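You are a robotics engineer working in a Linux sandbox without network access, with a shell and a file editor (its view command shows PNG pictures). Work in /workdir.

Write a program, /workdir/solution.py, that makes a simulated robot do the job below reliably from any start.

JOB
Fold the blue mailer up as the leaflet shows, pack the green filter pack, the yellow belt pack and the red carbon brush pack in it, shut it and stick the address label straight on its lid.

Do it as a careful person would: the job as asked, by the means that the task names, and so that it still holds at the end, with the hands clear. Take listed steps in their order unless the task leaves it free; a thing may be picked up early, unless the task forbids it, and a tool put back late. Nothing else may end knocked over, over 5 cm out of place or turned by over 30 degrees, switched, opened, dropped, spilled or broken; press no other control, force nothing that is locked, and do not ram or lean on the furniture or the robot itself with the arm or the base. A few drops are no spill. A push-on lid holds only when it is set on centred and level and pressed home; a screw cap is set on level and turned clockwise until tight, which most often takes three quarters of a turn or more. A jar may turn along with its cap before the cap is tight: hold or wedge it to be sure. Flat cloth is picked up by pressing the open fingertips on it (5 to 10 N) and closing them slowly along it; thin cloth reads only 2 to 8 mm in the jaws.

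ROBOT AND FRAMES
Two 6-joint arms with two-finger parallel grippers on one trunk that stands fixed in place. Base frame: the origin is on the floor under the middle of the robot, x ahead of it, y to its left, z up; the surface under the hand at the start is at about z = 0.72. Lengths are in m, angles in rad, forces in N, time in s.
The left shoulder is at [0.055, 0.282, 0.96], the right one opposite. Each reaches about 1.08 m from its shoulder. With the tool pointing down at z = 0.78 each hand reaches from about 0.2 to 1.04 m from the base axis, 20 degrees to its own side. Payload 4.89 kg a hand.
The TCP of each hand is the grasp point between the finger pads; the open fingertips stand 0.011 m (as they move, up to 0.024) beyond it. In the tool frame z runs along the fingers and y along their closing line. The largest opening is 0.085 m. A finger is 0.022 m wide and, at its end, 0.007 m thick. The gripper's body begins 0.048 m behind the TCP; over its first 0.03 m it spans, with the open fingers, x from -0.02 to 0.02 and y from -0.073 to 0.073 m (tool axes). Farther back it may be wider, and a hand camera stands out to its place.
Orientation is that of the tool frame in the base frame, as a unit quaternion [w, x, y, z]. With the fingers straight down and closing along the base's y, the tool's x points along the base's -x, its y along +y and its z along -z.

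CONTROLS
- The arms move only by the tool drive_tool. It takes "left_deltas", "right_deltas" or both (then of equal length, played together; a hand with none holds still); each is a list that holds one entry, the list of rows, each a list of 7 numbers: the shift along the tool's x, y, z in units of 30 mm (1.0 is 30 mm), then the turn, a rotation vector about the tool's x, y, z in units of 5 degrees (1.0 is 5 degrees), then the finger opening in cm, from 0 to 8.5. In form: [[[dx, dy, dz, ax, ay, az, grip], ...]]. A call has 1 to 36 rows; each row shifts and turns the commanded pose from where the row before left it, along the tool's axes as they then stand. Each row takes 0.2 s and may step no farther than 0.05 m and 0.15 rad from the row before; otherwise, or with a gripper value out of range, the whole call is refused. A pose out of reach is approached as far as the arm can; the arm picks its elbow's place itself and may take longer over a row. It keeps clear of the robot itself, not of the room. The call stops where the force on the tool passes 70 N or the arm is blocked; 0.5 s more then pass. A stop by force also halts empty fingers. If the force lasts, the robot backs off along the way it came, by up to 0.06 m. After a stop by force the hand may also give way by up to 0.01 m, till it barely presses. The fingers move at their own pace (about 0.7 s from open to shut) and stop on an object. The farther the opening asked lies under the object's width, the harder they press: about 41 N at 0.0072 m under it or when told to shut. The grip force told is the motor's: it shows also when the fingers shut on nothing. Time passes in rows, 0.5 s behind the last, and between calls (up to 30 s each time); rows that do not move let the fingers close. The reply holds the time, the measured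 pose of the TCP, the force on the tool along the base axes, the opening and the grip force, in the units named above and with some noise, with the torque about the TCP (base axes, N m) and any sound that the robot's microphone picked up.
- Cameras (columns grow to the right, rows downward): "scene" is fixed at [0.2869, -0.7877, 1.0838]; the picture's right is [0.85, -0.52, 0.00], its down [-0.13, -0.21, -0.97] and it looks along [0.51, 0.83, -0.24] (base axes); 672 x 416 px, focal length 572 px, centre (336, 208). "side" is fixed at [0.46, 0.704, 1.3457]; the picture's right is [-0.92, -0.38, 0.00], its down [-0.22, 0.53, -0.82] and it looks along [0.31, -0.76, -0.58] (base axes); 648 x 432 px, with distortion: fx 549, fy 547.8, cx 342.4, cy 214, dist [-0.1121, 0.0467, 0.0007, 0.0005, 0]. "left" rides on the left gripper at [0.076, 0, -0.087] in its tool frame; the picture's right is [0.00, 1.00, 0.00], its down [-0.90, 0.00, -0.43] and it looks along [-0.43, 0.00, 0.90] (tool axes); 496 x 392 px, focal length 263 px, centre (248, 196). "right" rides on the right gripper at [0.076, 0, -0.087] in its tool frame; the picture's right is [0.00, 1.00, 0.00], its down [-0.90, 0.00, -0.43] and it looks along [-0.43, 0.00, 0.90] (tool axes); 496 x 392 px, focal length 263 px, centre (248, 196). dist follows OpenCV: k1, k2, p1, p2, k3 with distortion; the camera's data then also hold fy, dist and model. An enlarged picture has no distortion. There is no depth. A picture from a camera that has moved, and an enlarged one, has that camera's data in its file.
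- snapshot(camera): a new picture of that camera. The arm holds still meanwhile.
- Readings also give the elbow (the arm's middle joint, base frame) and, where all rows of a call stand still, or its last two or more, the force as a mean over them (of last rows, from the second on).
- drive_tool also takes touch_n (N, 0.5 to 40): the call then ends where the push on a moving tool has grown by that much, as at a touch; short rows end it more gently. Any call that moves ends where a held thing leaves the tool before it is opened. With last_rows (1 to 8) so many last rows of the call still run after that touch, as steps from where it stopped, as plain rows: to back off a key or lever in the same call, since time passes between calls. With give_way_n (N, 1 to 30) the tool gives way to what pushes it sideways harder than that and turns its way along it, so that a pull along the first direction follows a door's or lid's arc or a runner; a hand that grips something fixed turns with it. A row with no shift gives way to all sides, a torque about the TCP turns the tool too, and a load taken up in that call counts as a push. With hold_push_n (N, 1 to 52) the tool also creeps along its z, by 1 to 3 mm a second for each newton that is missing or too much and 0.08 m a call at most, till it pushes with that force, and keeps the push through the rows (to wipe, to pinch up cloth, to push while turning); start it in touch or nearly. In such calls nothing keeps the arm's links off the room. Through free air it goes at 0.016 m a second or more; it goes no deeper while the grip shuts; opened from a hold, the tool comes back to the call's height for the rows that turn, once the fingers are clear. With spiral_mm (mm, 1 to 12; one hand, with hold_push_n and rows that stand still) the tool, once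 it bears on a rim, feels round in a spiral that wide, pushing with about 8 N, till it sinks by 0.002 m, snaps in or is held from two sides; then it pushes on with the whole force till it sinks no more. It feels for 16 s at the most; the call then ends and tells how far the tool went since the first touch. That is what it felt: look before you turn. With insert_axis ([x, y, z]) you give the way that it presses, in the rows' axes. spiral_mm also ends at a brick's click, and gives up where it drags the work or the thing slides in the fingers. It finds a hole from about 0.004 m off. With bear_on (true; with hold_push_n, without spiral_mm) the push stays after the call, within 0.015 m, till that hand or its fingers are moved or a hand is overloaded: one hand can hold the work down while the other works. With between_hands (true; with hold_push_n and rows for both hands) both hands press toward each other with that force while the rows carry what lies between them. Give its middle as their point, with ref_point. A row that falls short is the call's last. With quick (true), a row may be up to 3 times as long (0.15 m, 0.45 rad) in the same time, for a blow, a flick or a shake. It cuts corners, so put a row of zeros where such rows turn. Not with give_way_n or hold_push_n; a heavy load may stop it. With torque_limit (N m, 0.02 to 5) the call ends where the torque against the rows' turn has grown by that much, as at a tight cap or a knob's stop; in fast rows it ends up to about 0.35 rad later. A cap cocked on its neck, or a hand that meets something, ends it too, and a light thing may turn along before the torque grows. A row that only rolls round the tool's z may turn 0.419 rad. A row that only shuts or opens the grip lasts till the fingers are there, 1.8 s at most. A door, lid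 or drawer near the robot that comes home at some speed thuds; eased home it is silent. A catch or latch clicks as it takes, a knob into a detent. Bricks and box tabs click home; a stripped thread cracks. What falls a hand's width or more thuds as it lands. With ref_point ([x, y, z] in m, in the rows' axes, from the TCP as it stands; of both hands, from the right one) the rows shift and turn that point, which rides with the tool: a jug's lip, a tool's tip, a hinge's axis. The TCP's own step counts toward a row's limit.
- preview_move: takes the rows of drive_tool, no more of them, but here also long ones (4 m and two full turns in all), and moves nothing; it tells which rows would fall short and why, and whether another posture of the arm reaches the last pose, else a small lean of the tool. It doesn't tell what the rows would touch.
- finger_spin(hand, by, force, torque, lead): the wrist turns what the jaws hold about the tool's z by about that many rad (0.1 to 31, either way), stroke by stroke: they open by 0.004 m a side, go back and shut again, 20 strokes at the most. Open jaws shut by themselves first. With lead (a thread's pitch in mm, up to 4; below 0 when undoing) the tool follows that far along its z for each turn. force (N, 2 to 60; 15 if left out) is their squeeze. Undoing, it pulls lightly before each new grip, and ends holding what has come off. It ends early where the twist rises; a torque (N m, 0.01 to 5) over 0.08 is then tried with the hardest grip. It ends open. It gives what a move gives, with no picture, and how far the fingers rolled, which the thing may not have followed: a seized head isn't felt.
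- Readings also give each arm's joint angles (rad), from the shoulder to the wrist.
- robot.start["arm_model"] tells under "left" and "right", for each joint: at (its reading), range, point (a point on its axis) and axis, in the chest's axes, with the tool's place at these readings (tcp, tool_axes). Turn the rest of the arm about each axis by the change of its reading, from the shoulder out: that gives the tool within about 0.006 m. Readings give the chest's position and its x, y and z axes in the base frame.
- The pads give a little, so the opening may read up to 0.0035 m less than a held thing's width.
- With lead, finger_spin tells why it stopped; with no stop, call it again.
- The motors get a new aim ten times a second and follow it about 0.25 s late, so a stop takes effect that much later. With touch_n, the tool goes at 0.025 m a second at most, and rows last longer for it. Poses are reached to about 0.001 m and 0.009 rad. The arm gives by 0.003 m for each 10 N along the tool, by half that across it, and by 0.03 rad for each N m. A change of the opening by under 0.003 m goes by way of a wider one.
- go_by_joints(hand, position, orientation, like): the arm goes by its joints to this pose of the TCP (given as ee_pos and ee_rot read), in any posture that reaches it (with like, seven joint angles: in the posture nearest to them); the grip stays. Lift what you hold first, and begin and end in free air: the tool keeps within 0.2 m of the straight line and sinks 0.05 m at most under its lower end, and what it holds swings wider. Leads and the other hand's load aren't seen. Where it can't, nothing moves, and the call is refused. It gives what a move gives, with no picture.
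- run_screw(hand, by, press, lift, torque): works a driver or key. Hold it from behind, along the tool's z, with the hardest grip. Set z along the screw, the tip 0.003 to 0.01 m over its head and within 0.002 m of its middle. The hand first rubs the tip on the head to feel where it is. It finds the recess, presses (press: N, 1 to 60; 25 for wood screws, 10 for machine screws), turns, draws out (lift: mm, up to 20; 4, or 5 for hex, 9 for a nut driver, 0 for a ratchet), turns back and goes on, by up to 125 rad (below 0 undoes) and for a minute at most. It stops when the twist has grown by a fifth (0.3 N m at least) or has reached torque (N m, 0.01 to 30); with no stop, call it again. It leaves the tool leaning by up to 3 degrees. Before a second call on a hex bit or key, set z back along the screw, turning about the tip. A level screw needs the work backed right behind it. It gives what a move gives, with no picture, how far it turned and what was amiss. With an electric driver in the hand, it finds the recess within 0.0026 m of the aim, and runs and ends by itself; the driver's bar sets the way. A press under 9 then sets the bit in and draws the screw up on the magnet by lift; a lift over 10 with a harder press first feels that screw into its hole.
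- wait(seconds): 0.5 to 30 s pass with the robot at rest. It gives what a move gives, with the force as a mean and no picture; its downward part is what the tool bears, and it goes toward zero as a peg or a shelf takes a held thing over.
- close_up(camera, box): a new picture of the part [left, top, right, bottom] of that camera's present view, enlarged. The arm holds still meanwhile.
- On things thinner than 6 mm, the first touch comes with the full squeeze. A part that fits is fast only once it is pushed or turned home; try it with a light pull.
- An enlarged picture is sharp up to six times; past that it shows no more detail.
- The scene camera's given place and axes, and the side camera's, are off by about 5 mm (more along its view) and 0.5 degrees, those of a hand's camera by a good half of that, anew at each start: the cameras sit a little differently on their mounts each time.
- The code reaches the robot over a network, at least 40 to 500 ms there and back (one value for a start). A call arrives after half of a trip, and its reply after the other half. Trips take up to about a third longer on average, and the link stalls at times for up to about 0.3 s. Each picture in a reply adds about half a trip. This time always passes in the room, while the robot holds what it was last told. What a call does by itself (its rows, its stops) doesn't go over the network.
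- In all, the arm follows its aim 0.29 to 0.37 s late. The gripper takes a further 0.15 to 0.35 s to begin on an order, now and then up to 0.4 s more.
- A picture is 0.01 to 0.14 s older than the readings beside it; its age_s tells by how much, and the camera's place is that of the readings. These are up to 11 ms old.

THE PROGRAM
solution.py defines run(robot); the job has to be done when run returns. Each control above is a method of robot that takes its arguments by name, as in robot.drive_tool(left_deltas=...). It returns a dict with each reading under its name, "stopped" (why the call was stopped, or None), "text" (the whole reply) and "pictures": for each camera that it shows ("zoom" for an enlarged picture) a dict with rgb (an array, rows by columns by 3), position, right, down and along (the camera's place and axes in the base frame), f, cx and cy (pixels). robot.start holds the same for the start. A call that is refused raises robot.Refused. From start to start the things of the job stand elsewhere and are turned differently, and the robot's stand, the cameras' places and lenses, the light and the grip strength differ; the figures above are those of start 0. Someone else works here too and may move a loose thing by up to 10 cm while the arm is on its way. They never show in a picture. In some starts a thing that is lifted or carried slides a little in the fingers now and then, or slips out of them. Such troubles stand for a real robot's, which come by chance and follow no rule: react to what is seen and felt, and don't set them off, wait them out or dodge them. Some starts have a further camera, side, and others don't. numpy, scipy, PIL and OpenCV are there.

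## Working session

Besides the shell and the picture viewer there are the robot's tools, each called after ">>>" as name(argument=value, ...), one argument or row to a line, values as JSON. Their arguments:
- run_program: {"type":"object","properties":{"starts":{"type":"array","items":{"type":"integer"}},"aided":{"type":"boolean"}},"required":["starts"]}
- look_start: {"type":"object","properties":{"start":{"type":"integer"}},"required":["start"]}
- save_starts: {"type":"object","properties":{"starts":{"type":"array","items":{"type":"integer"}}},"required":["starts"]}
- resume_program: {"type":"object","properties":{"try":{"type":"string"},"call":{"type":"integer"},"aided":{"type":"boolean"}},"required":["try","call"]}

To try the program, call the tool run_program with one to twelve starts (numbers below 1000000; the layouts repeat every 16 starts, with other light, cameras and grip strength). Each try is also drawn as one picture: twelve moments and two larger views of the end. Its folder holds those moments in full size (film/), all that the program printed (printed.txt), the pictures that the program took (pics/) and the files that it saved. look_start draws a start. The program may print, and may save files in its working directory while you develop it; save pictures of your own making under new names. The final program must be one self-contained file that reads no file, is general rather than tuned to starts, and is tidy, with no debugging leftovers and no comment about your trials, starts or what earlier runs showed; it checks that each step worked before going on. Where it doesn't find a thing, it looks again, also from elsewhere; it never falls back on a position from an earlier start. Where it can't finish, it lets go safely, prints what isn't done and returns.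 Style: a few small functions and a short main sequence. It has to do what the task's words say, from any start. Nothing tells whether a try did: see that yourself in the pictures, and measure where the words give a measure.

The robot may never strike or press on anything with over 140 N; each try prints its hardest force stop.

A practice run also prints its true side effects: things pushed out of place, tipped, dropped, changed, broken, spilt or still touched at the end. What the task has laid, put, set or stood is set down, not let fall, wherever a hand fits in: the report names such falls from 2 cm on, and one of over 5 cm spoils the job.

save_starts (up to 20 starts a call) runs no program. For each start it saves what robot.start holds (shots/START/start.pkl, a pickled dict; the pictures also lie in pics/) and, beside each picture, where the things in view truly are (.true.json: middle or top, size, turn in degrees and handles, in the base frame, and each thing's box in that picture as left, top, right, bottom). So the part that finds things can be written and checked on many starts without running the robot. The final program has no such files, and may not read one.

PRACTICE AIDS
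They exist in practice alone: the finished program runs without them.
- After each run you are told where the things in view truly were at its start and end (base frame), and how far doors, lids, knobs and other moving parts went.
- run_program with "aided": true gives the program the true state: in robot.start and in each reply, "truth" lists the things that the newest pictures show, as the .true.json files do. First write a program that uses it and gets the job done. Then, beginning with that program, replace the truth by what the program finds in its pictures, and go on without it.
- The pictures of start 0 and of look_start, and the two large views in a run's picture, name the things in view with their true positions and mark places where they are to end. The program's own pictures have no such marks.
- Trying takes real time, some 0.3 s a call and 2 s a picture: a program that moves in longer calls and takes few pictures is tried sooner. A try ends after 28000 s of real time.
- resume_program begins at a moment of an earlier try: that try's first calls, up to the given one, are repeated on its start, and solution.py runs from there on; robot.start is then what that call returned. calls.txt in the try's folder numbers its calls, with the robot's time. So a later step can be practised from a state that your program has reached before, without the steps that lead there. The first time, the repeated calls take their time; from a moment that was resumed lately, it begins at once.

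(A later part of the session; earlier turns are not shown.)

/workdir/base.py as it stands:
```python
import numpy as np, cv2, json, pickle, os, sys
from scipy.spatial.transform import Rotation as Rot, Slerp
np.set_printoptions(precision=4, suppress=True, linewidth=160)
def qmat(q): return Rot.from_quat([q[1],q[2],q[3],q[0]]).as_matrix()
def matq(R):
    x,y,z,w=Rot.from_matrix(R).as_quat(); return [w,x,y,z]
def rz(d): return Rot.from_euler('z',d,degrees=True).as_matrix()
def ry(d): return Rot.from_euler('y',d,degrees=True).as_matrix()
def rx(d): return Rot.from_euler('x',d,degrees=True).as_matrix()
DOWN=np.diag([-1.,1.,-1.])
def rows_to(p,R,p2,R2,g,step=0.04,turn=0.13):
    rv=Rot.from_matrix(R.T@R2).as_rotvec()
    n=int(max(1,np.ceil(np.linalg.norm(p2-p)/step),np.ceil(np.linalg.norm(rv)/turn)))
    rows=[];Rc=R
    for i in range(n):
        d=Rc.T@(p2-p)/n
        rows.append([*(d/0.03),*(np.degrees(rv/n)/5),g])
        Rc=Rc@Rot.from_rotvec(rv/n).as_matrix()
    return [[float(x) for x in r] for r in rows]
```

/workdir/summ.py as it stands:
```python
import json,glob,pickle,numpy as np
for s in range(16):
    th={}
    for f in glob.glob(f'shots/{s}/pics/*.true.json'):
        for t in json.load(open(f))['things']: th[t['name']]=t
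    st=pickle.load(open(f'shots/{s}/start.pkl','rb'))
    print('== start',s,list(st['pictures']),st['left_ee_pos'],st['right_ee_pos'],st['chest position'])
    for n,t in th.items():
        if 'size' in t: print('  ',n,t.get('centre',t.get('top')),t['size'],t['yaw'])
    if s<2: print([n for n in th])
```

>>> run_program(
  starts=[0],
  aided=true,
)

```text
start 0: the program ran to its end; ended at 11 s after 20 calls; force stops 0; side effects: none; picture: runs/002_start0/film.png
truly, at the start (base frame, m): blue mailer middle [0.676, -0.041, 0.721], turned -92.0 degrees; green filter pack middle [0.752, 0.267, 0.729], turned -176.0 degrees; blue mailer inside top [0.68, -0.041, 0.723], turned -92.0 degrees; yellow belt pack middle [0.934, 0.267, 0.728], turned 32.0 degrees; red carbon brush pack middle [0.905, 0.148, 0.729], turned -23.0 degrees; address label middle [0.806, -0.305, 0.795], turned -128.0 degrees; blue mailer left inner wall middle [0.684, 0.158, 0.721], turned to 0.0 degrees (shut 90.0, open 0.0); blue mailer left wall top middle [0.683, 0.124, 0.721], turned to 0.0 degrees (shut 90.0, open 0.0); blue mailer left outer wall middle [0.682, 0.089, 0.721], turned to -0.0 degrees (shut 90.0, open 0.0); blue mailer left front ear middle [0.597, 0.081, 0.721], turned to -0.0 degrees (shut 90.0, open 0.0); blue mailer right inner wall middle [0.667, -0.239, 0.721], turned to 0.0 degrees (shut 90.0, open 0.0); blue mailer right wall top middle [0.669, -0.205, 0.721], turned to 0.0 degrees (shut 90.0, open 0.0); blue mailer left back ear middle [0.765, 0.074, 0.721], turned to 0.0 degrees (shut 90.0, open 0.0); label feeder middle [0.844, -0.335, 0.757], turned -128.0 degrees; blue mailer right outer wall middle [0.67, -0.17, 0.721], turned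 to -0.0 degrees (shut 90.0, open 0.0); blue mailer right front ear middle [0.587, -0.155, 0.721], turned to -0.0 degrees (shut 90.0, open 0.0)
truly, at the end (base frame, m): blue mailer middle [0.676, -0.041, 0.721], turned -92.0 degrees; green filter pack middle [0.752, 0.267, 0.729], turned -176.0 degrees; blue mailer inside top [0.68, -0.041, 0.723], turned -92.0 degrees; yellow belt pack middle [0.934, 0.267, 0.728], turned 32.0 degrees; red carbon brush pack middle [0.905, 0.148, 0.729], turned -23.0 degrees; address label middle [0.806, -0.305, 0.795], turned -128.0 degrees; blue mailer lid middle [0.844, -0.048, 0.721], turned to -0.0 degrees (shut 90.0, open 0.0); blue mailer right lid wing middle [0.84, -0.158, 0.721], turned to 0.0 degrees (shut 90.0, open 0.0); blue mailer tuck flap middle [0.924, -0.051, 0.721], turned to -0.0 degrees (shut 90.0, open 0.0); blue mailer back wall middle [0.761, -0.044, 0.721], turned to -0.0 degrees (shut 90.0, open 0.0); leaflet middle [1.084, -0.07, 0.869], turned -90.0 degrees; blue mailer right back ear middle [0.754, -0.163, 0.721], turned to 0.0 degrees (shut 90.0, open 0.0); blue mailer left lid wing middle [0.849, 0.062, 0.721], turned to 0.0 degrees (shut 90.0, open 0.0); blue mailer right outer wall middle [0.67, -0.17, 0.721], turned to -0.0 degrees (shut 90.0, open 0.0); blue mailer left back ear middle [0.765, 0.074, 0.721], turned to 0.0 degrees (shut 90.0, open 0.0); label feeder middle [0.844, -0.335, 0.757], turned -128.0 degrees
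truly, parts that move: blue mailer left inner wall turns from 90 (shut) to 0 (open) degrees: 0 at the start, 0 to 0 on the way, 0 at the end; blue mailer left wall top turns from 90 (shut) to 0 (open) degrees: 0 at the start, 0 to 0 on the way, 0 at the end; blue mailer left outer wall turns from 90 (shut) to 0 (open) degrees: -0 at the start, -0 to -0 on the way, -0 at the end; blue mailer left front ear turns from 90 (shut) to 0 (open) degrees: -0 at the start, -0 to -0 on the way, -0 at the end; blue mailer right inner wall turns from 90 (shut) to 0 (open) degrees: 0 at the start, 0 to 0 on the way, 0 at the end; blue mailer right wall top turns from 90 (shut) to 0 (open) degrees: 0 at the start, 0 to 0 on the way, 0 at the end; blue mailer left back ear turns from 90 (shut) to 0 (open) degrees: 0 at the start, 0 to 0 on the way, 0 at the end; blue mailer right outer wall turns from 90 (shut) to 0 (open) degrees: -0 at the start, -0 to -0 on the way, -0 at the end
'chest axes', 'truth', 'pictures']
taken
t: 6.5
left_ee_pos: [0.6005, 0.4001, 1.051]
left_ee_rot: [0.0, 0.001, 1.0, 0.0]
left_ft_force: [-0.7, 0.3, -0.2]
left_ft_torque: [0.04, -0.01, 0.0]
left_finger_gap: 0.0852
left_gripper_force: 0.1
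left_joint angles: [-0.215, 0.101, 0.0, 1.702, 1.801, 1.571, -0.215]
left_elbow: [0.1024, 0.4231, 1.3832]
right_ee_pos: [0.7167, -0.0399, 0.9504]
right_ee_rot: [-0.218, 0.001, 0.976, -0.001]
right_ft_force: [-0.7, 0.7, 0.6]
right_ft_torque: [0.01, -0.01, -0.01]
right_finger_gap: 0.0854
right_gripper_force: 0.1
right_joint angles: [0.307, 0.997, 0.0, 0.525, 1.098, 1.445, 0.281]
right_elbow: [0.4012, -0.3062, 1.1904]
right joints allow a turn about the tool's z of: [2.793, -3.316]
chest position: [0.0, -0.0001, 0.9602]
chest axes: [[1.0, 0.0, 0.0001], [0.0, 1.0, 0.0], [-0.0001, 0.0, 1.0]]
[] ['stopped', 'text', 't', 'left_ee_pos', 'left_ee_rot', 'left_ft_force', 'left_ft_torque', 'left_finger_gap', 'left_gripper_force', 'left_joint angles', 'left_elbow', 'right_ee_pos', 'right_ee_rot', 'right_ft_force', 'right_ft_torque', 'right_finger_gap', 'right_gripper_force', 'right_joint angles', 'right_elbow', "right joints allow a turn about the tool's z of", 'chest position', 'chest axes', 'truth', 'pictures']
2.00 times; it has an f, cx and cy of its own
t: 10.3
left_ee_pos: [0.6006, 0.4004, 1.0509]
left_ee_rot: [0.0, 0.0, 1.0, 0.0]
left_ft_force: [-0.7, 0.1, 0.2]
left_ft_torque: [0.02, -0.03, 0.02]
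left_finger_gap: 0.0852
left_gripper_force: 0.1
left_joint angles: [-0.215, 0.101, 0.0, 1.702, 1.803, 1.571, -0.215]
left_elbow: [0.1024, 0.4231, 1.3832]
right_ee_pos: [0.8501, -0.1013, 0.9494]
right_ee_rot: [0.381, 0.001, 0.925, 0.0]
right_ft_force: [0.5, 0.0, 0.0]
right_ft_torque: [-0.02, 0.01, 0.02]
right_finger_gap: 0.0854
right_gripper_force: 0.0
right_joint angles: [0.281, 0.744, 0.0, 1.426, 2.932, 1.768, 0.204]
right_elbow: [0.3342, -0.333, 1.2718]
right joints allow a turn about the tool's z of: [2.793, -3.142]
chest position: [0.0001, -0.0001, 0.9602]
chest axes: [[1.0, 0.0, 0.0], [0.0, 1.0, 0.0], [0.0, 0.0, 1.0]]
[] ['stopped', 'text', 't', 'left_ee_pos', 'left_ee_rot', 'left_ft_force', 'left_ft_torque', 'left_finger_gap', 'left_gripper_force', 'left_joint angles', 'left_elbow', 'right_ee_pos', 'right_ee_rot', 'right_ft_force', 'right_ft_torque', 'right_finger_gap', 'right_gripper_force', 'right_joint angles', 'right_elbow', "right joints allow a turn about the tool's z of", 'chest position', 'chest axes', 'truth', 'pictures']
```

```bash
cd /workdir; ls runs/002_start0 runs/002_start0/pics; head -c 1500 runs/002_start0/printed.txt; cat runs/002_start0/calls.txt | cut -c1-200
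python3 - <<'E'
from PIL import Image
import glob
for f in sorted(glob.glob('/workdir/runs/002_start0/pics/*.png')): print(f,Image.open(f).size)
E
```

```text
runs/002_start0:
calls.txt
film
film.png
pics
printed.txt
solution.py

runs/002_start0/pics:
000_left.json
000_left.png
000_right.json
000_right.png
000_scene.json
000_scene.png
000_side.json
000_side.png
001_zoom.json
001_zoom.png
002_zoom.json
002_zoom.png
003_zoom.json
003_zoom.png
004_zoom.json
004_zoom.png
005_zoom.json
005_zoom.png
006_zoom.json
006_zoom.png
007_zoom.json
007_zoom.png
011_right.json
011_right.png
013_right.json
013_right.png
014_zoom.json
014_zoom.png
015_zoom.json
015_zoom.png
016_zoom.json
016_zoom.png
017_zoom.json
017_zoom.png
018_zoom.json
018_zoom.png
021_right.json
021_right.png
022_zoom.json
022_zoom.png
/workdir/runs/002_start0 True
[{"name": "blue mailer", "centre": [0.676, -0.041, 0.721], "size": [0.196, 0.107, 0.003], "yaw": -92.0, "tilt": 0, "foot_top_z": [0.72, 0.723]}, {"name": "green filter pack", "centre": [0.752, 0.267, 0.729], "size": [0.082, 0.05, 0.018], "yaw": -176.0, "tilt": 0, "foot_top_z": [0.72, 0.738]}, {"name
['Refused', 'start']
1.93 times; it has an f, cx and cy of its own
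t: 2.9
left_ee_pos: [0.6001, 0.4004, 1.0507]
left_ee_rot: [0.001, 0.0, 1.0, -0.001]
left_ft_force: [0.4, -0.1, -0.3]
left_ft_torque: [0.01, 0.0, 0.03]
left_finger_gap: 0.0852
left_gripper_force: 0.0
left_joint angles: [-0.215, 0.098, 0.0, 1.705, 1.803, 1.569, -0.216]
left_elbow: [0.1008, 0.4236, 1.385]
right_ee_pos: [0.6494, -0.3044, 1.0458]
right_ee_rot: [0.0, 0.0, 1.0, 0.0]
right_ft_force: [0.8, 0.8, 0.1]
right_ft_torque: [0.0, -0.02, -0.01]
right_finger_gap: 0.0854
right_gripper_force: 0.1
right_joint angles: [-0.031, 0.244, 0.0, 1.543, 1.787, 1.571, -0.031]
right_elbow: [0.1627, -0.4143, 1.3695]
left joints allow a turn about the tool's z of: [2.793, -3.142]
chest position: [0.0, -0.0001, 0.9602]
chest axes: [[1.0, 0.0001, 0.0001], [-0.0001, 1.0, 0.0], [-0.0001, 0.0, 1.0]]
[] ['stopped', 'text', 't', 'left_ee_pos', 'left_ee_rot', 'left_ft_force', 'left_ft_torque', 'left_finger_gap', 'left_gripper_force', 'left_joint angles', 'left_elbow', 'right_ee_pos', 'right_ee_rot', 'right_ft_force', 'right_ft_torque', 'right_finger_gap', 'right_gripper_force', 'right_joint angles', 'right_elbo1 0.1 s close_up
2 0.3 s close_up
3 0.5 s close_up
4 0.7 s close_up
5 0.8 s close_up
6 1.0 s close_up
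7 1.2 s close_up
8 2.9 s drive_tool
9 5.2 s drive_tool
10 5.3 s snapshot
11 6.5 s drive_tool
12 6.6 s snapshot
13 6.8 s close_up
14 7.0 s close_up
15 7.2 s close_up
16 7.4 s close_up
17 7.6 s close_up
18 10.3 s drive_tool
19 10.4 s snapshot
20 10.6 s close_up
/workdir/runs/002_start0/pics/000_left.png (496, 392)
/workdir/runs/002_start0/pics/000_right.png (496, 392)
/workdir/runs/002_start0/pics/000_scene.png (672, 416)
/workdir/runs/002_start0/pics/000_side.png (648, 432)
/workdir/runs/002_start0/pics/001_zoom.png (672, 416)
/workdir/runs/002_start0/pics/002_zoom.png (672, 416)
/workdir/runs/002_start0/pics/003_zoom.png (672, 416)
/workdir/runs/002_start0/pics/004_zoom.png (672, 416)
/workdir/runs/002_start0/pics/005_zoom.png (672, 416)
/workdir/runs/002_start0/pics/006_zoom.png (672, 416)
/workdir/runs/002_start0/pics/007_zoom.png (672, 416)
/workdir/runs/002_start0/pics/011_right.png (496, 392)
/workdir/runs/002_start0/pics/013_right.png (496, 392)
/workdir/runs/002_start0/pics/014_zoom.png (496, 392)
/workdir/runs/002_start0/pics/015_zoom.png (496, 392)
/workdir/runs/002_start0/pics/016_zoom.png (496, 392)
/workdir/runs/002_start0/pics/017_zoom.png (496, 392)
/workdir/runs/002_start0/pics/018_zoom.png (496, 392)
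/workdir/runs/002_start0/pics/021_right.png (496, 392)
/workdir/runs/002_start0/pics/022_zoom.png (496, 392)
```

```bash
cd /workdir; cat > mont.py <<'E'
import sys
from PIL import Image, ImageDraw
import os
def mont(fs,cols,out='/tmp/m.png',scale=1.0):
    ims=[Image.open(f).convert('RGB') for f in fs]
    W=int(max(i.size[0] for i in ims)*scale);H=int(max(i.size[1] for i in ims)*scale)
    m=Image.new('RGB',(W*cols,H*((len(ims)+cols-1)//cols)))
    for k,(i,f) in enumerate(zip(ims,fs)):
        i=i.resize((int(i.size[0]*scale),int(i.size[1]*scale)),Image.LANCZOS)
        ImageDraw.Draw(i).text((3,3),os.path.basename(f),fill=(255,0,255))
        m.paste(i,((k%cols)*W,(k//cols)*H))
    m.save(out)
if __name__=='__main__':
    mont(sys.argv[4:],int(sys.argv[2]),sys.argv[1],float(sys.argv[3]))
E
P=runs/002_start0/pics; python3 mont.py /tmp/m.png 2 1 $P/00[2-7]_zoom.png; python3 mont.py /tmp/m2.png 3 1.2 $P/01[13]_right.png $P/018_zoom.png $P/014_zoom.png $P/015_zoom.png $P/022_zoom.png
```

```text
(no output)
```

View /tmp/m.png

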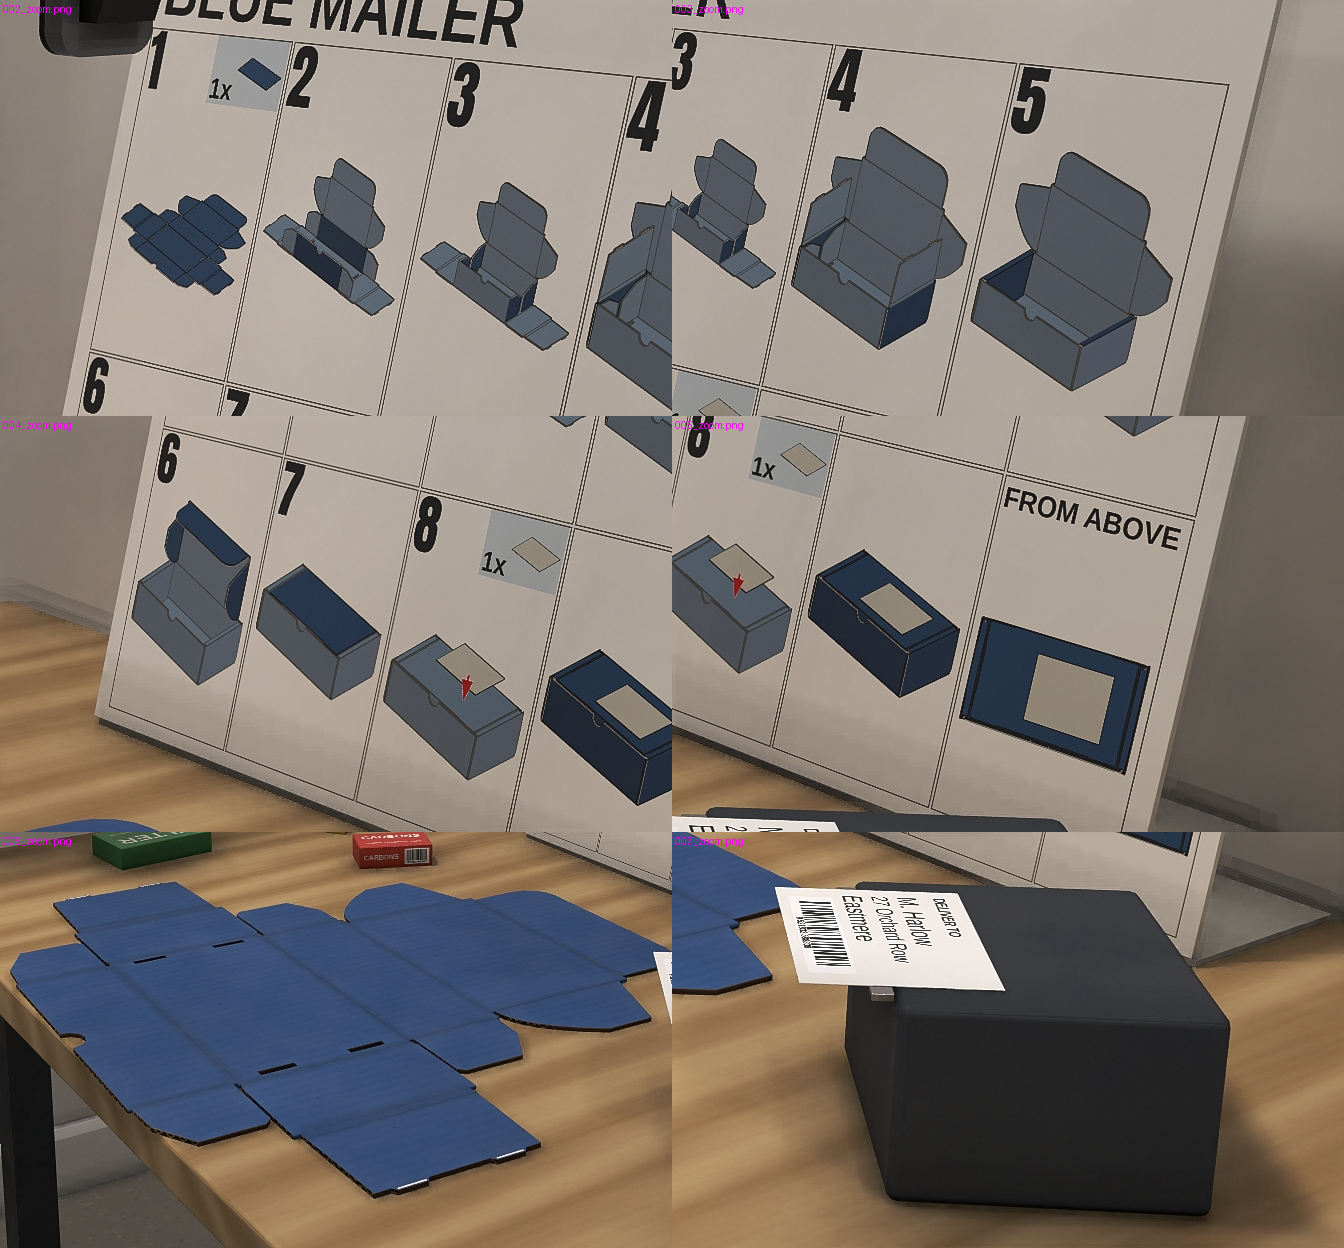

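View /tmp/m2.png

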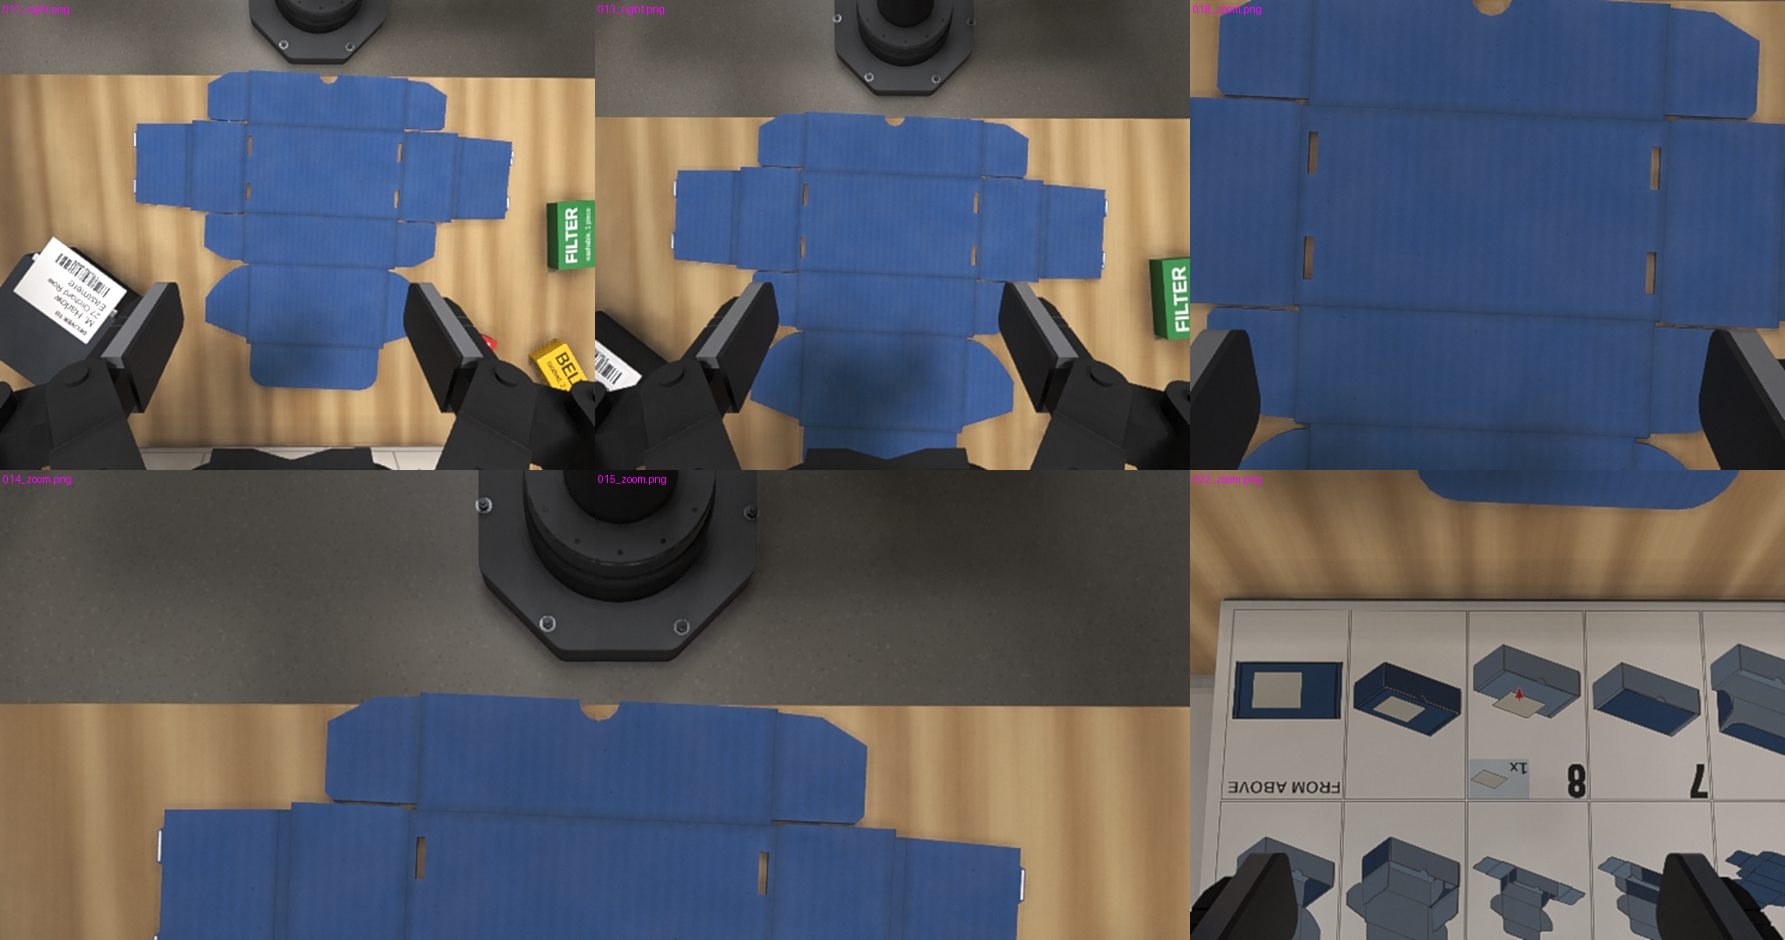

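```bash
cd /workdir; cat >> base.py <<'E'
LOG=open('log.txt','w')
def log(*a):
    print(*a,file=LOG); LOG.flush()
def project(cam,P):
    d=np.asarray(P,float)-np.asarray(cam['position'])
    z=d@np.asarray(cam['along'])
    return np.stack([cam['cx']+cam['f']*(d@np.asarray(cam['right']))/z, cam['cy']+cam['f']*(d@np.asarray(cam['down']))/z],-1)
E
cat > solution.py <<'E'
exec(open('/workdir/base.py').read())
def run(robot):
    st=robot.start
    def go(h,p2,R2,g=8.5):
        nonlocal st
        rows=rows_to(np.array(st[h+'_ee_pos']),qmat(st[h+'_ee_rot']),np.array(p2),R2,g)
        st=robot.drive_tool(**{h+'_deltas':[rows+[[0,0,0,0,0,0,g]]*2]})
        log(st[h+'_ee_pos'],st['stopped'])
    def zoom(P,half,cam='scene'):
        c=robot.start['pictures'][cam]; u,v=project(c,P); s=half*c['f']/np.linalg.norm(np.array(P)-c['position'])
        return robot.close_up(camera=cam,box=[int(u-s*1.6),int(v-s),int(u+s*1.6),int(v+s)])
    go('left',[0.6,0.4,1.05],DOWN)
    go('right',[0.80,-0.04,0.97],DOWN@ry(25.5))
    r=robot.snapshot(camera='right')
    pickle.dump(r,open('r0.pkl','wb'))
    for y in (10,95,180,265):
        for x in (80,190,300):
            r=robot.close_up(camera='right',box=[x,y,x+124,y+98])
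    # gripper shape as seen from the scene camera
    yaw=np.degrees(np.arctan2(0.8268,0.5076))
    P=np.array([0.63,-0.23,0.85])
    for a,g in ((0,8.5),(0,4),(0,0),(-90,0)):
        go('right',P,rz(yaw+a)@DOWN,g)
        st=robot.wait(seconds=1)
        zoom(P+[0,0,0.08],0.13)
        zoom(P+[0,0,0.01],0.045)
        log(st['right_ee_pos'],st['right_ee_rot'],st['right_finger_gap'])
E
```

```text
(no output)
```

>>> run_program(
  starts=[0],
  aided=true,
)

```text
start 0: the program ran to its end; ended at 24 s after 31 calls; force stops 0; side effects: none; picture: runs/003_start0/film.png
truly, at the start (base frame, m): blue mailer middle [0.676, -0.041, 0.721], turned -92.0 degrees; green filter pack middle [0.752, 0.267, 0.729], turned -176.0 degrees; blue mailer inside top [0.68, -0.041, 0.723], turned -92.0 degrees; yellow belt pack middle [0.934, 0.267, 0.728], turned 32.0 degrees; red carbon brush pack middle [0.905, 0.148, 0.729], turned -23.0 degrees; address label middle [0.806, -0.305, 0.795], turned -128.0 degrees; blue mailer left inner wall middle [0.684, 0.158, 0.721], turned to 0.0 degrees (shut 90.0, open 0.0); blue mailer left wall top middle [0.683, 0.124, 0.721], turned to 0.0 degrees (shut 90.0, open 0.0); blue mailer left outer wall middle [0.682, 0.089, 0.721], turned to -0.0 degrees (shut 90.0, open 0.0); blue mailer left front ear middle [0.597, 0.081, 0.721], turned to -0.0 degrees (shut 90.0, open 0.0); blue mailer right inner wall middle [0.667, -0.239, 0.721], turned to 0.0 degrees (shut 90.0, open 0.0); blue mailer right wall top middle [0.669, -0.205, 0.721], turned to 0.0 degrees (shut 90.0, open 0.0); blue mailer left back ear middle [0.765, 0.074, 0.721], turned to 0.0 degrees (shut 90.0, open 0.0); label feeder middle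 [0.844, -0.335, 0.757], turned -128.0 degrees; blue mailer right outer wall middle [0.67, -0.17, 0.721], turned to -0.0 degrees (shut 90.0, open 0.0); blue mailer right front ear middle [0.587, -0.155, 0.721], turned to -0.0 degrees (shut 90.0, open 0.0)
truly, at the end (base frame, m): blue mailer middle [0.676, -0.041, 0.721], turned -92.0 degrees; green filter pack middle [0.752, 0.267, 0.729], turned -176.0 degrees; blue mailer inside top [0.68, -0.041, 0.723], turned -92.0 degrees; yellow belt pack middle [0.934, 0.267, 0.728], turned 32.0 degrees; red carbon brush pack middle [0.905, 0.148, 0.729], turned -23.0 degrees; address label middle [0.806, -0.305, 0.795], turned -128.0 degrees; blue mailer right inner wall middle [0.667, -0.239, 0.721], turned to 0.0 degrees (shut 90.0, open 0.0); blue mailer right wall top middle [0.669, -0.205, 0.721], turned to 0.0 degrees (shut 90.0, open 0.0); blue mailer right outer wall middle [0.67, -0.17, 0.721], turned to -0.0 degrees (shut 90.0, open 0.0); blue mailer right front ear middle [0.587, -0.155, 0.721], turned to -0.0 degrees (shut 90.0, open 0.0); blue mailer right back ear middle [0.754, -0.163, 0.721], turned to 0.0 degrees (shut 90.0, open 0.0); blue mailer front wall middle [0.591, -0.037, 0.721], turned to 0.0 degrees (shut 90.0, open 0.0); blue mailer right lid wing middle [0.84, -0.158, 0.721], turned to 0.0 degrees (shut 90.0, open 0.0); label feeder middle [0.844, -0.335, 0.757], turned -128.0 degrees; blue mailer back wall middle [0.761, -0.044, 0.721], turned to -0.0 degrees (shut 90.0, open 0.0); blue mailer lid middle [0.844, -0.048, 0.721], turned to -0.0 degrees (shut 90.0, open 0.0)
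truly, parts that move: blue mailer left inner wall turns from 90 (shut) to 0 (open) degrees: 0 at the start, 0 to 0 on the way, 0 at the end; blue mailer left wall top turns from 90 (shut) to 0 (open) degrees: 0 at the start, 0 to 0 on the way, 0 at the end; blue mailer left outer wall turns from 90 (shut) to 0 (open) degrees: -0 at the start, -0 to -0 on the way, -0 at the end; blue mailer left front ear turns from 90 (shut) to 0 (open) degrees: -0 at the start, -0 to -0 on the way, -0 at the end; blue mailer right inner wall turns from 90 (shut) to 0 (open) degrees: 0 at the start, 0 to 0 on the way, 0 at the end; blue mailer right wall top turns from 90 (shut) to 0 (open) degrees: 0 at the start, 0 to 0 on the way, 0 at the end; blue mailer left back ear turns from 90 (shut) to 0 (open) degrees: 0 at the start, 0 to 0 on the way, 0 at the end; blue mailer right outer wall turns from 90 (shut) to 0 (open) degrees: -0 at the start, -0 to -0 on the way, -0 at the end
```

```bash
cd /workdir; P=runs/003_start0/pics; ls $P | grep png | tr '\n' ' '; cat runs/003_start0/log.txt; cat > /tmp/o.py <<'E'
import os; os.chdir('/tmp')
exec(open('/workdir/base.py').read())
import glob
fs=sorted(glob.glob('/workdir/runs/003_start0/pics/*zoom.json'))
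S=2500 # px/m
us=np.arange(-0.135,0.30,1/S); vs=np.arange(-0.25,0.25,1/S)
V,U=np.meshgrid(vs,us)
R=rz(-2.3)
Pw=np.stack([U,V,U*0],-1)@R.T+[0.676,-0.041,0.723]
acc=np.zeros(U.shape+(3,));w=np.zeros(U.shape)
for f in fs[:12]:
    c=json.load(open(f)); im=cv2.imread(f.replace('json','png'))
    q=project(c,Pw).astype(np.float32)
    ok=(q[...,0]>1)&(q[...,0]<im.shape[1]-2)&(q[...,1]>1)&(q[...,1]<im.shape[0]-2)
    acc+=cv2.remap(im,q[...,0],q[...,1],cv2.INTER_LINEAR)*ok[...,None]; w+=ok
o=(acc/np.maximum(w,1)[...,None]).astype(np.uint8)
cv2.imwrite('/workdir/ortho0.png',o); print(o.shape)
E
python3 /tmp/o.py; python3 mont.py /tmp/m.png 2 1 $(ls $P/*zoom.png | tail -8)
```

```text
000_left.png 000_right.png 000_scene.png 000_side.png 003_right.png 004_zoom.png 005_zoom.png 006_zoom.png 007_zoom.png 009_zoom.png 010_zoom.png 011_zoom.png 012_zoom.png 013_zoom.png 014_zoom.png 015_zoom.png 016_zoom.png 020_zoom.png 021_zoom.png 024_zoom.png 025_zoom.png 029_zoom.png 030_zoom.png 034_zoom.png 035_zoom.png [0.6006, 0.4003, 1.05] None
[0.7753, -0.0831, 0.9824] None
[0.629, -0.2302, 0.8491] None
[0.629, -0.2301, 0.849] [0.001, -0.488, 0.873, -0.001] 0.0854
[0.6301, -0.2298, 0.8499] None
[0.6301, -0.2298, 0.8499] [-0.001, -0.488, 0.873, 0.002] 0.0406
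[0.63, -0.2298, 0.8499] None
[0.63, -0.2298, 0.85] [0.001, -0.488, 0.873, -0.002] 0.0
[0.6302, -0.2306, 0.8503] None
[0.6302, -0.2306, 0.8503] [0.002, 0.271, 0.962, 0.0] 0.0
(1088, 1250, 3)
```

View /workdir/ortho0.png

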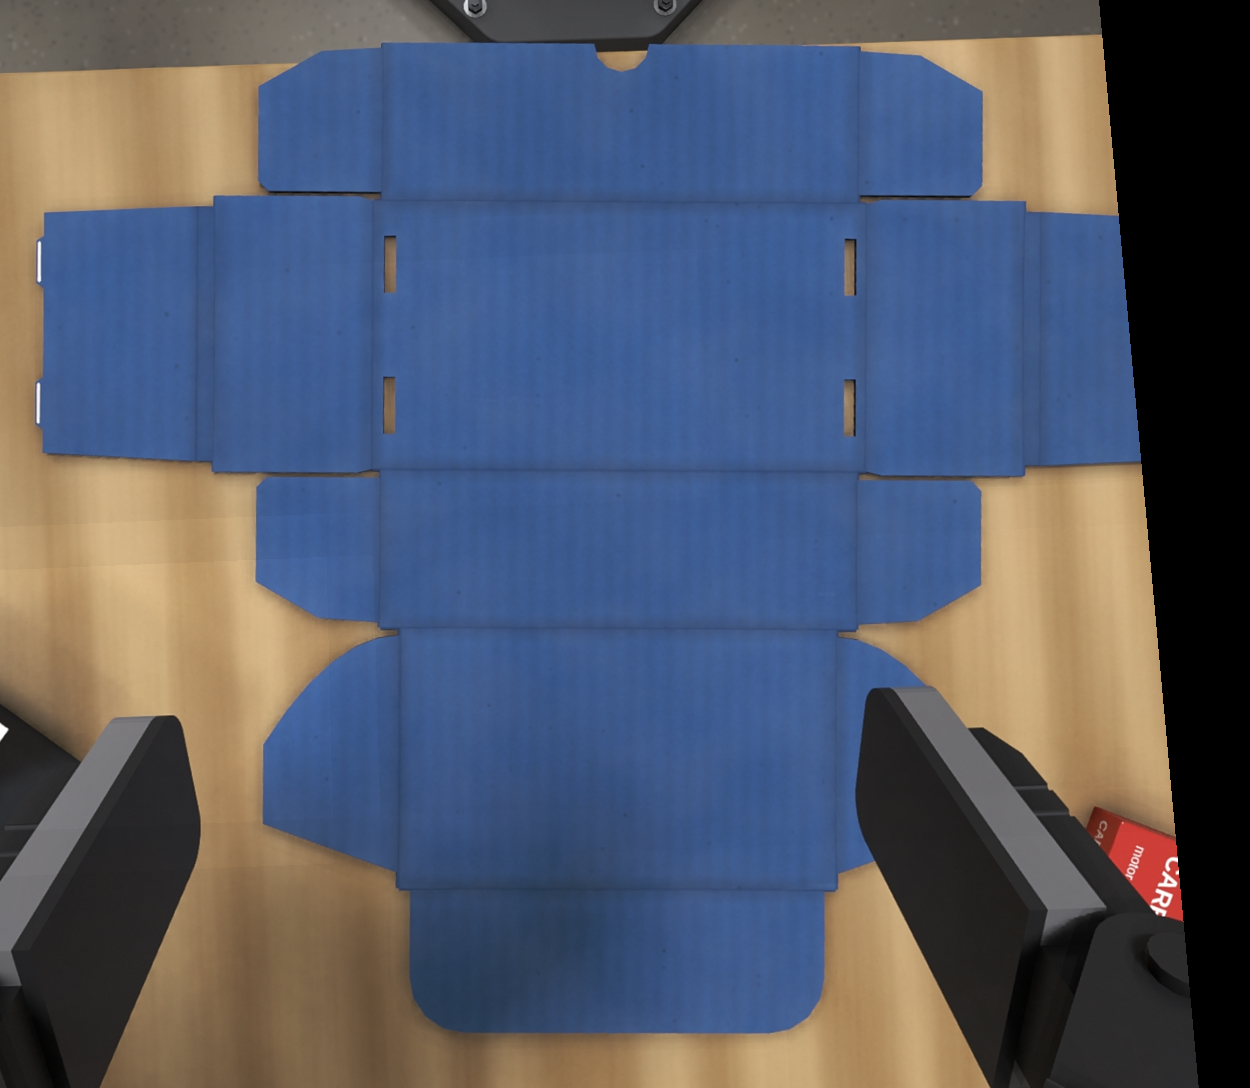

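View /tmp/m.png

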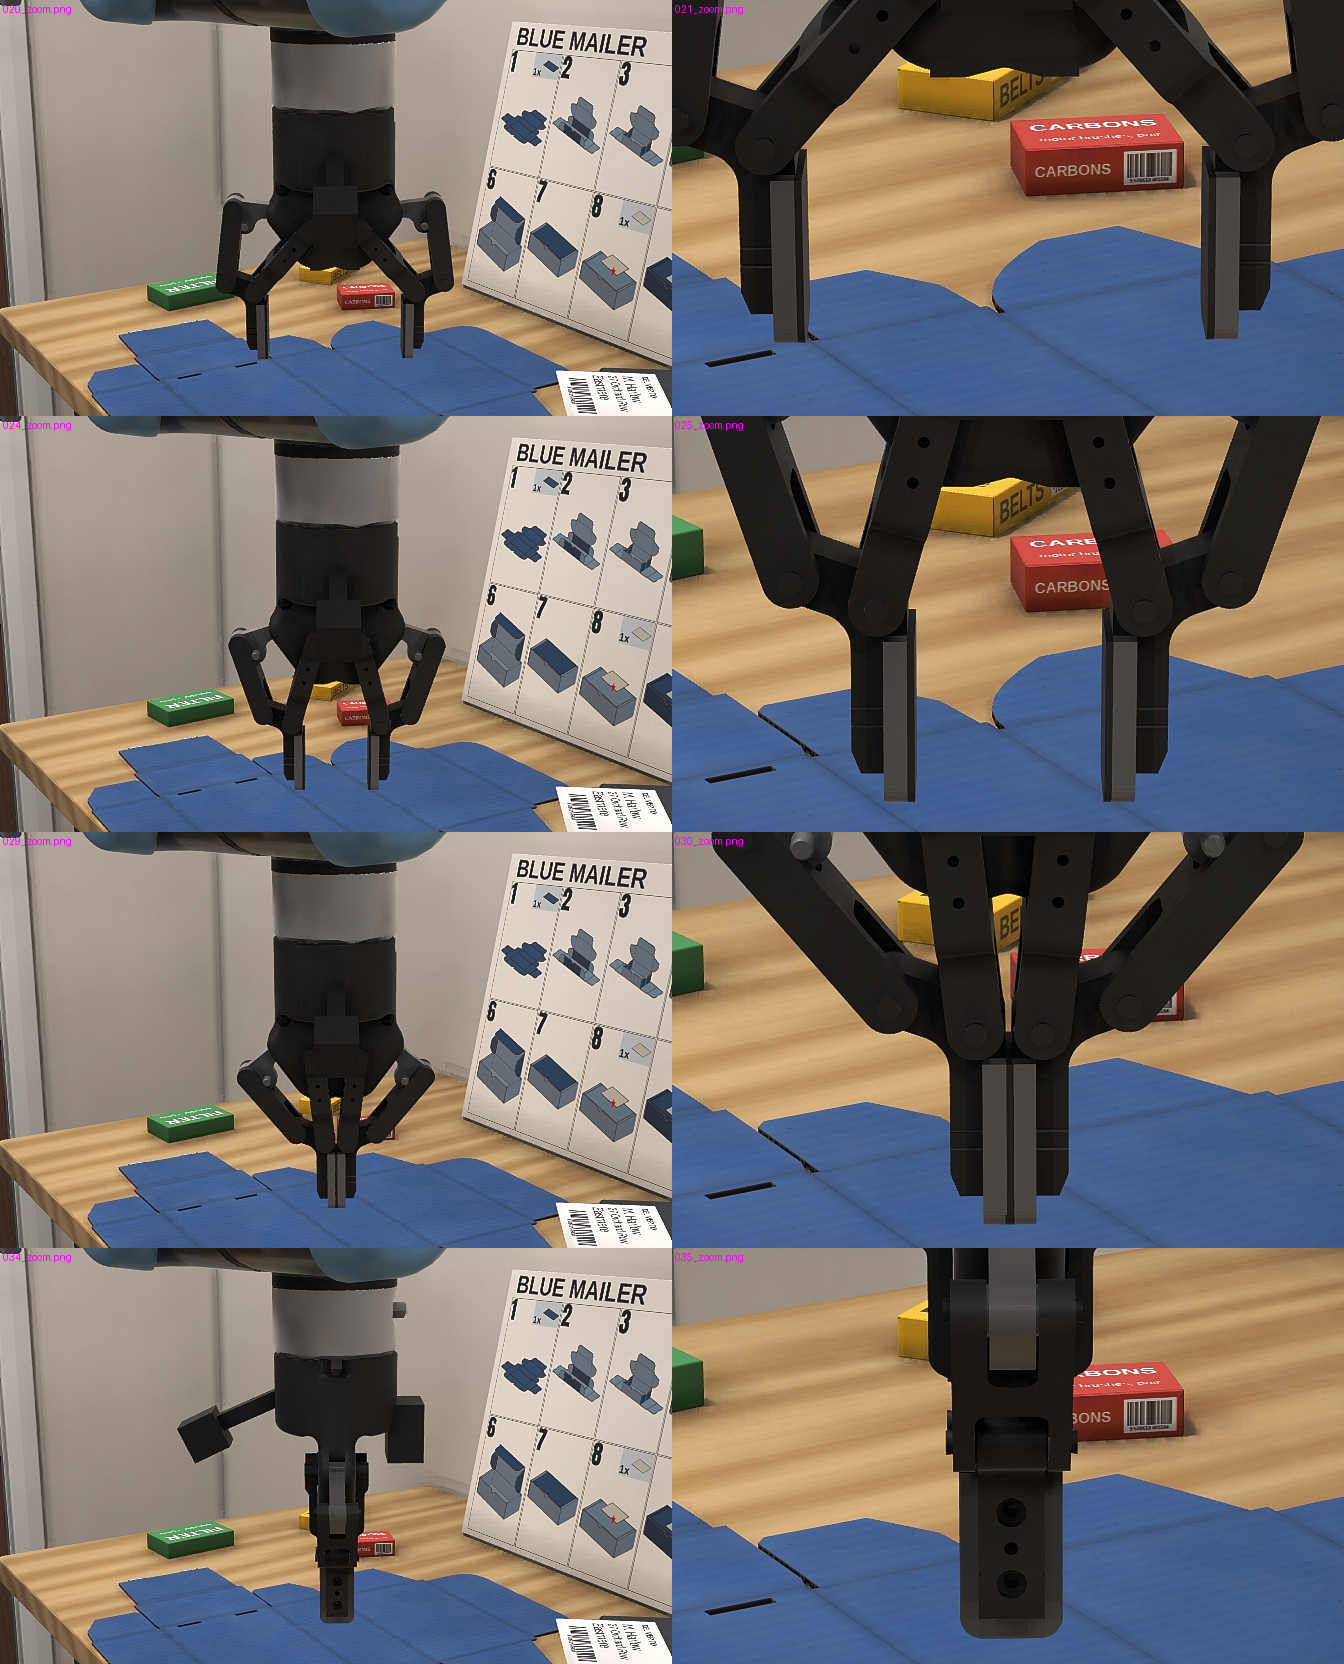

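```bash
cd /workdir
cat > dev.py <<'E'
exec(open('/workdir/base.py').read())
HANDS=('left','right')
def tipl(g):  # fingertip beyond TCP at opening g (cm)
    return np.interp(g,[0,2,4,6,8.5],[0.0245,0.0242,0.0225,0.019,0.011])
class Dev:
    def __init__(s,robot):
        s.r=robot; s.st=robot.start; s.T={}; s.n=0
        s.g={h:(8.5 if s.st[h+'_finger_gap']>0.08 else 0 if s.st[h+'_gripper_force']>5 or s.st[h+'_finger_gap']<0.002 else s.st[h+'_finger_gap']*100) for h in HANDS}
        s.cmd={h:s.meas(h) for h in HANDS}
        s.upd(s.st)
        s.cam0={}
    def upd(s,st):
        s.st=st
        for t in st.get('truth') or []: s.T[t['name']]=t; t['t']=st['t']
    def meas(s,h): return np.array(s.st[h+'_ee_pos']),qmat(s.st[h+'_ee_rot'])
    def frame(s,yaw=None):
        m=s.T['blue mailer']; s.O=np.array([m['centre'][0],m['centre'][1],0.72]); s.R=rz((m['yaw'] if yaw is None else yaw)+90)
    def W(s,p): return s.O+s.R@(np.array(p,float)/1000)
    def M(s,p): return s.R.T@(np.array(p)-s.O)*1000
    def tip(s,h):
        p,R=s.meas(h); return s.M(p+R[:,2]*tipl(s.st[h+'_finger_gap']*100))
    def F(s,h): return s.R.T@np.array(s.st[h+'_ft_force'])
    def rows(s,h,wps,step,turn):
        p,R=s.cmd[h]; g=s.g[h]; out=[]
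        for w in wps:
            tip,Rm=w[0],w[1]; g=w[2] if len(w)>2 and w[2] is not None else g
            R2=s.R@Rm; p2=s.W(tip)-R2[:,2]*tipl(g)
            out+=rows_to(p,R,p2,R2,g,step,turn); p,R=p2,R2
        return out,(p,R),g
    def move(s,step=0.04,turn=0.13,pad=0,tag='',kw={},**hands):
        rows={};end={}
        for h,w in hands.items():
            if isinstance(w,tuple): w=[w]
            rows[h],end[h],s.g[h]=s.rows(h,w,step,turn)
        n=max(len(r) for r in rows.values())+pad
        for h in rows: rows[h]+=[[0,0,0,0,0,0,s.g[h]]]*(n-len(rows[h]))
        for i in range(0,n,36):
            s.upd(s.r.drive_tool(**{h+'_deltas':[r[i:i+36]] for h,r in rows.items()},**kw)); s.n+=1
            if s.st['stopped']: break
        for h in rows: s.cmd[h]=s.meas(h) if s.st['stopped'] else end[h]
        s.show(tag,list(rows))
    def show(s,tag,hs=HANDS):
        extra=[l for l in s.st['text'].split('\n') if not l.startswith(('t:','left_','right_','chest','left joints','right joints'))]
        log(f"#{s.n} t={s.st['t']} {tag}",*[f"{h[0].upper()} tip{np.round(s.tip(h),1)} F{np.round(s.F(h),1)} g{s.st[h+'_finger_gap']*1000:.1f}" for h in hs],*extra)
    def wait(s,t):
        s.upd(s.r.wait(seconds=t)); s.n+=1
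    def zoom(s,p=(40,0,30),half=0.13,cam='scene'):
        c=s.cam0.get(cam) or s.r.start['pictures'].get(cam)
        if c is None:
            s.upd(s.r.snapshot(camera=cam)); s.n+=1; c=s.st['pictures'][cam]
        s.cam0[cam]=c
        P=s.W(p); u,v=project(c,P); k=half*c['f']/np.linalg.norm(P-c['position']); H,Wd=c['rgb'].shape[:2]
        b=[max(0,int(u-k*1.5)),max(0,int(v-k)),min(Wd,int(u+k*1.5)),min(H,int(v+k))]
        s.upd(s.r.close_up(camera=cam,box=b)); s.n+=1
    def snap(s,cam):
        s.upd(s.r.snapshot(camera=cam)); s.n+=1
    def angles(s,tag=''):
        o=[]
        for n,t in s.T.items():
            if 'now' in t and s.st['t']-t['t']<0.9: o.append(''.join(w[0] for w in n.split()[2:]).upper().replace('LW','LW')+f"={t['now']:.0f}")
        m=s.T['blue mailer']
        log('   ANG',tag,' '.join(sorted(o)),'| base',np.round(s.M(m['centre'])),m['yaw'],m['tilt'])
def tool(az,tilt,roll=0):
    """fingers down, wrist leaning `tilt` deg toward azimuth az; roll = turn of the tool about vertical before leaning (0: closes along v)"""
    ax=rz(az)@np.array([0,1.,0])
    return Rot.from_rotvec(ax*np.radians(tilt)).as_matrix()@rz(roll)@DOWN
E
cat > solution.py <<'E'
exec(open('/workdir/dev.py').read())
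def run(robot):
    d=Dev(robot); d.frame(-92.3)
    RL=tool(80,35,90); RR=tool(-90,0,90)
    d.move(left=[((20,60,60),RL,0)],right=[((-128,-50,60),RR,0)],pad=2)
    d.move(left=((20,60,12),RL),right=((-128,-50,12),RR))
    d.move(left=((20,60,-5),RL),step=0.002,kw=dict(touch_n=8),tag='touch')
    d.move(left=((20,60,d.tip('left')[2]-3),RL),pad=3,tag='press')
    d.move(left=((20,60,d.M(d.cmd['left'][0]+d.cmd['left'][1][:,2]*tipl(0))[2]),RL),pad=3,tag='same')
    d.move(right=((-128,-50,0),RR),pad=2); d.show('both')
    d.move(right=((-115,-50,0),RR),step=0.001,kw=dict(touch_n=4),tag='edge')
    u0=d.tip('right')[0]
    d.zoom((-80,0,30),0.1)
    r=63
    for a in (3,6,10,15,20,30,40,50,60,70,80):
        A=np.radians(a)
        d.move(right=((u0+0.7+r*(1-np.cos(A))-1.5*np.sin(A),-50,min(r*np.sin(A),35)),RR),step=0.003,pad=3,tag=f'a={a}')
        d.zoom((-80,0,30),0.1); d.angles()
    d.move(right=((-135,-50,35),RR),pad=3)
    d.zoom((-80,0,30),0.1); d.angles()
    d.wait(5); d.zoom((-80,0,30),0.1); d.angles()
    d.wait(20); d.zoom((-80,0,30),0.1); d.angles()
E
```

```text
(no output)
```

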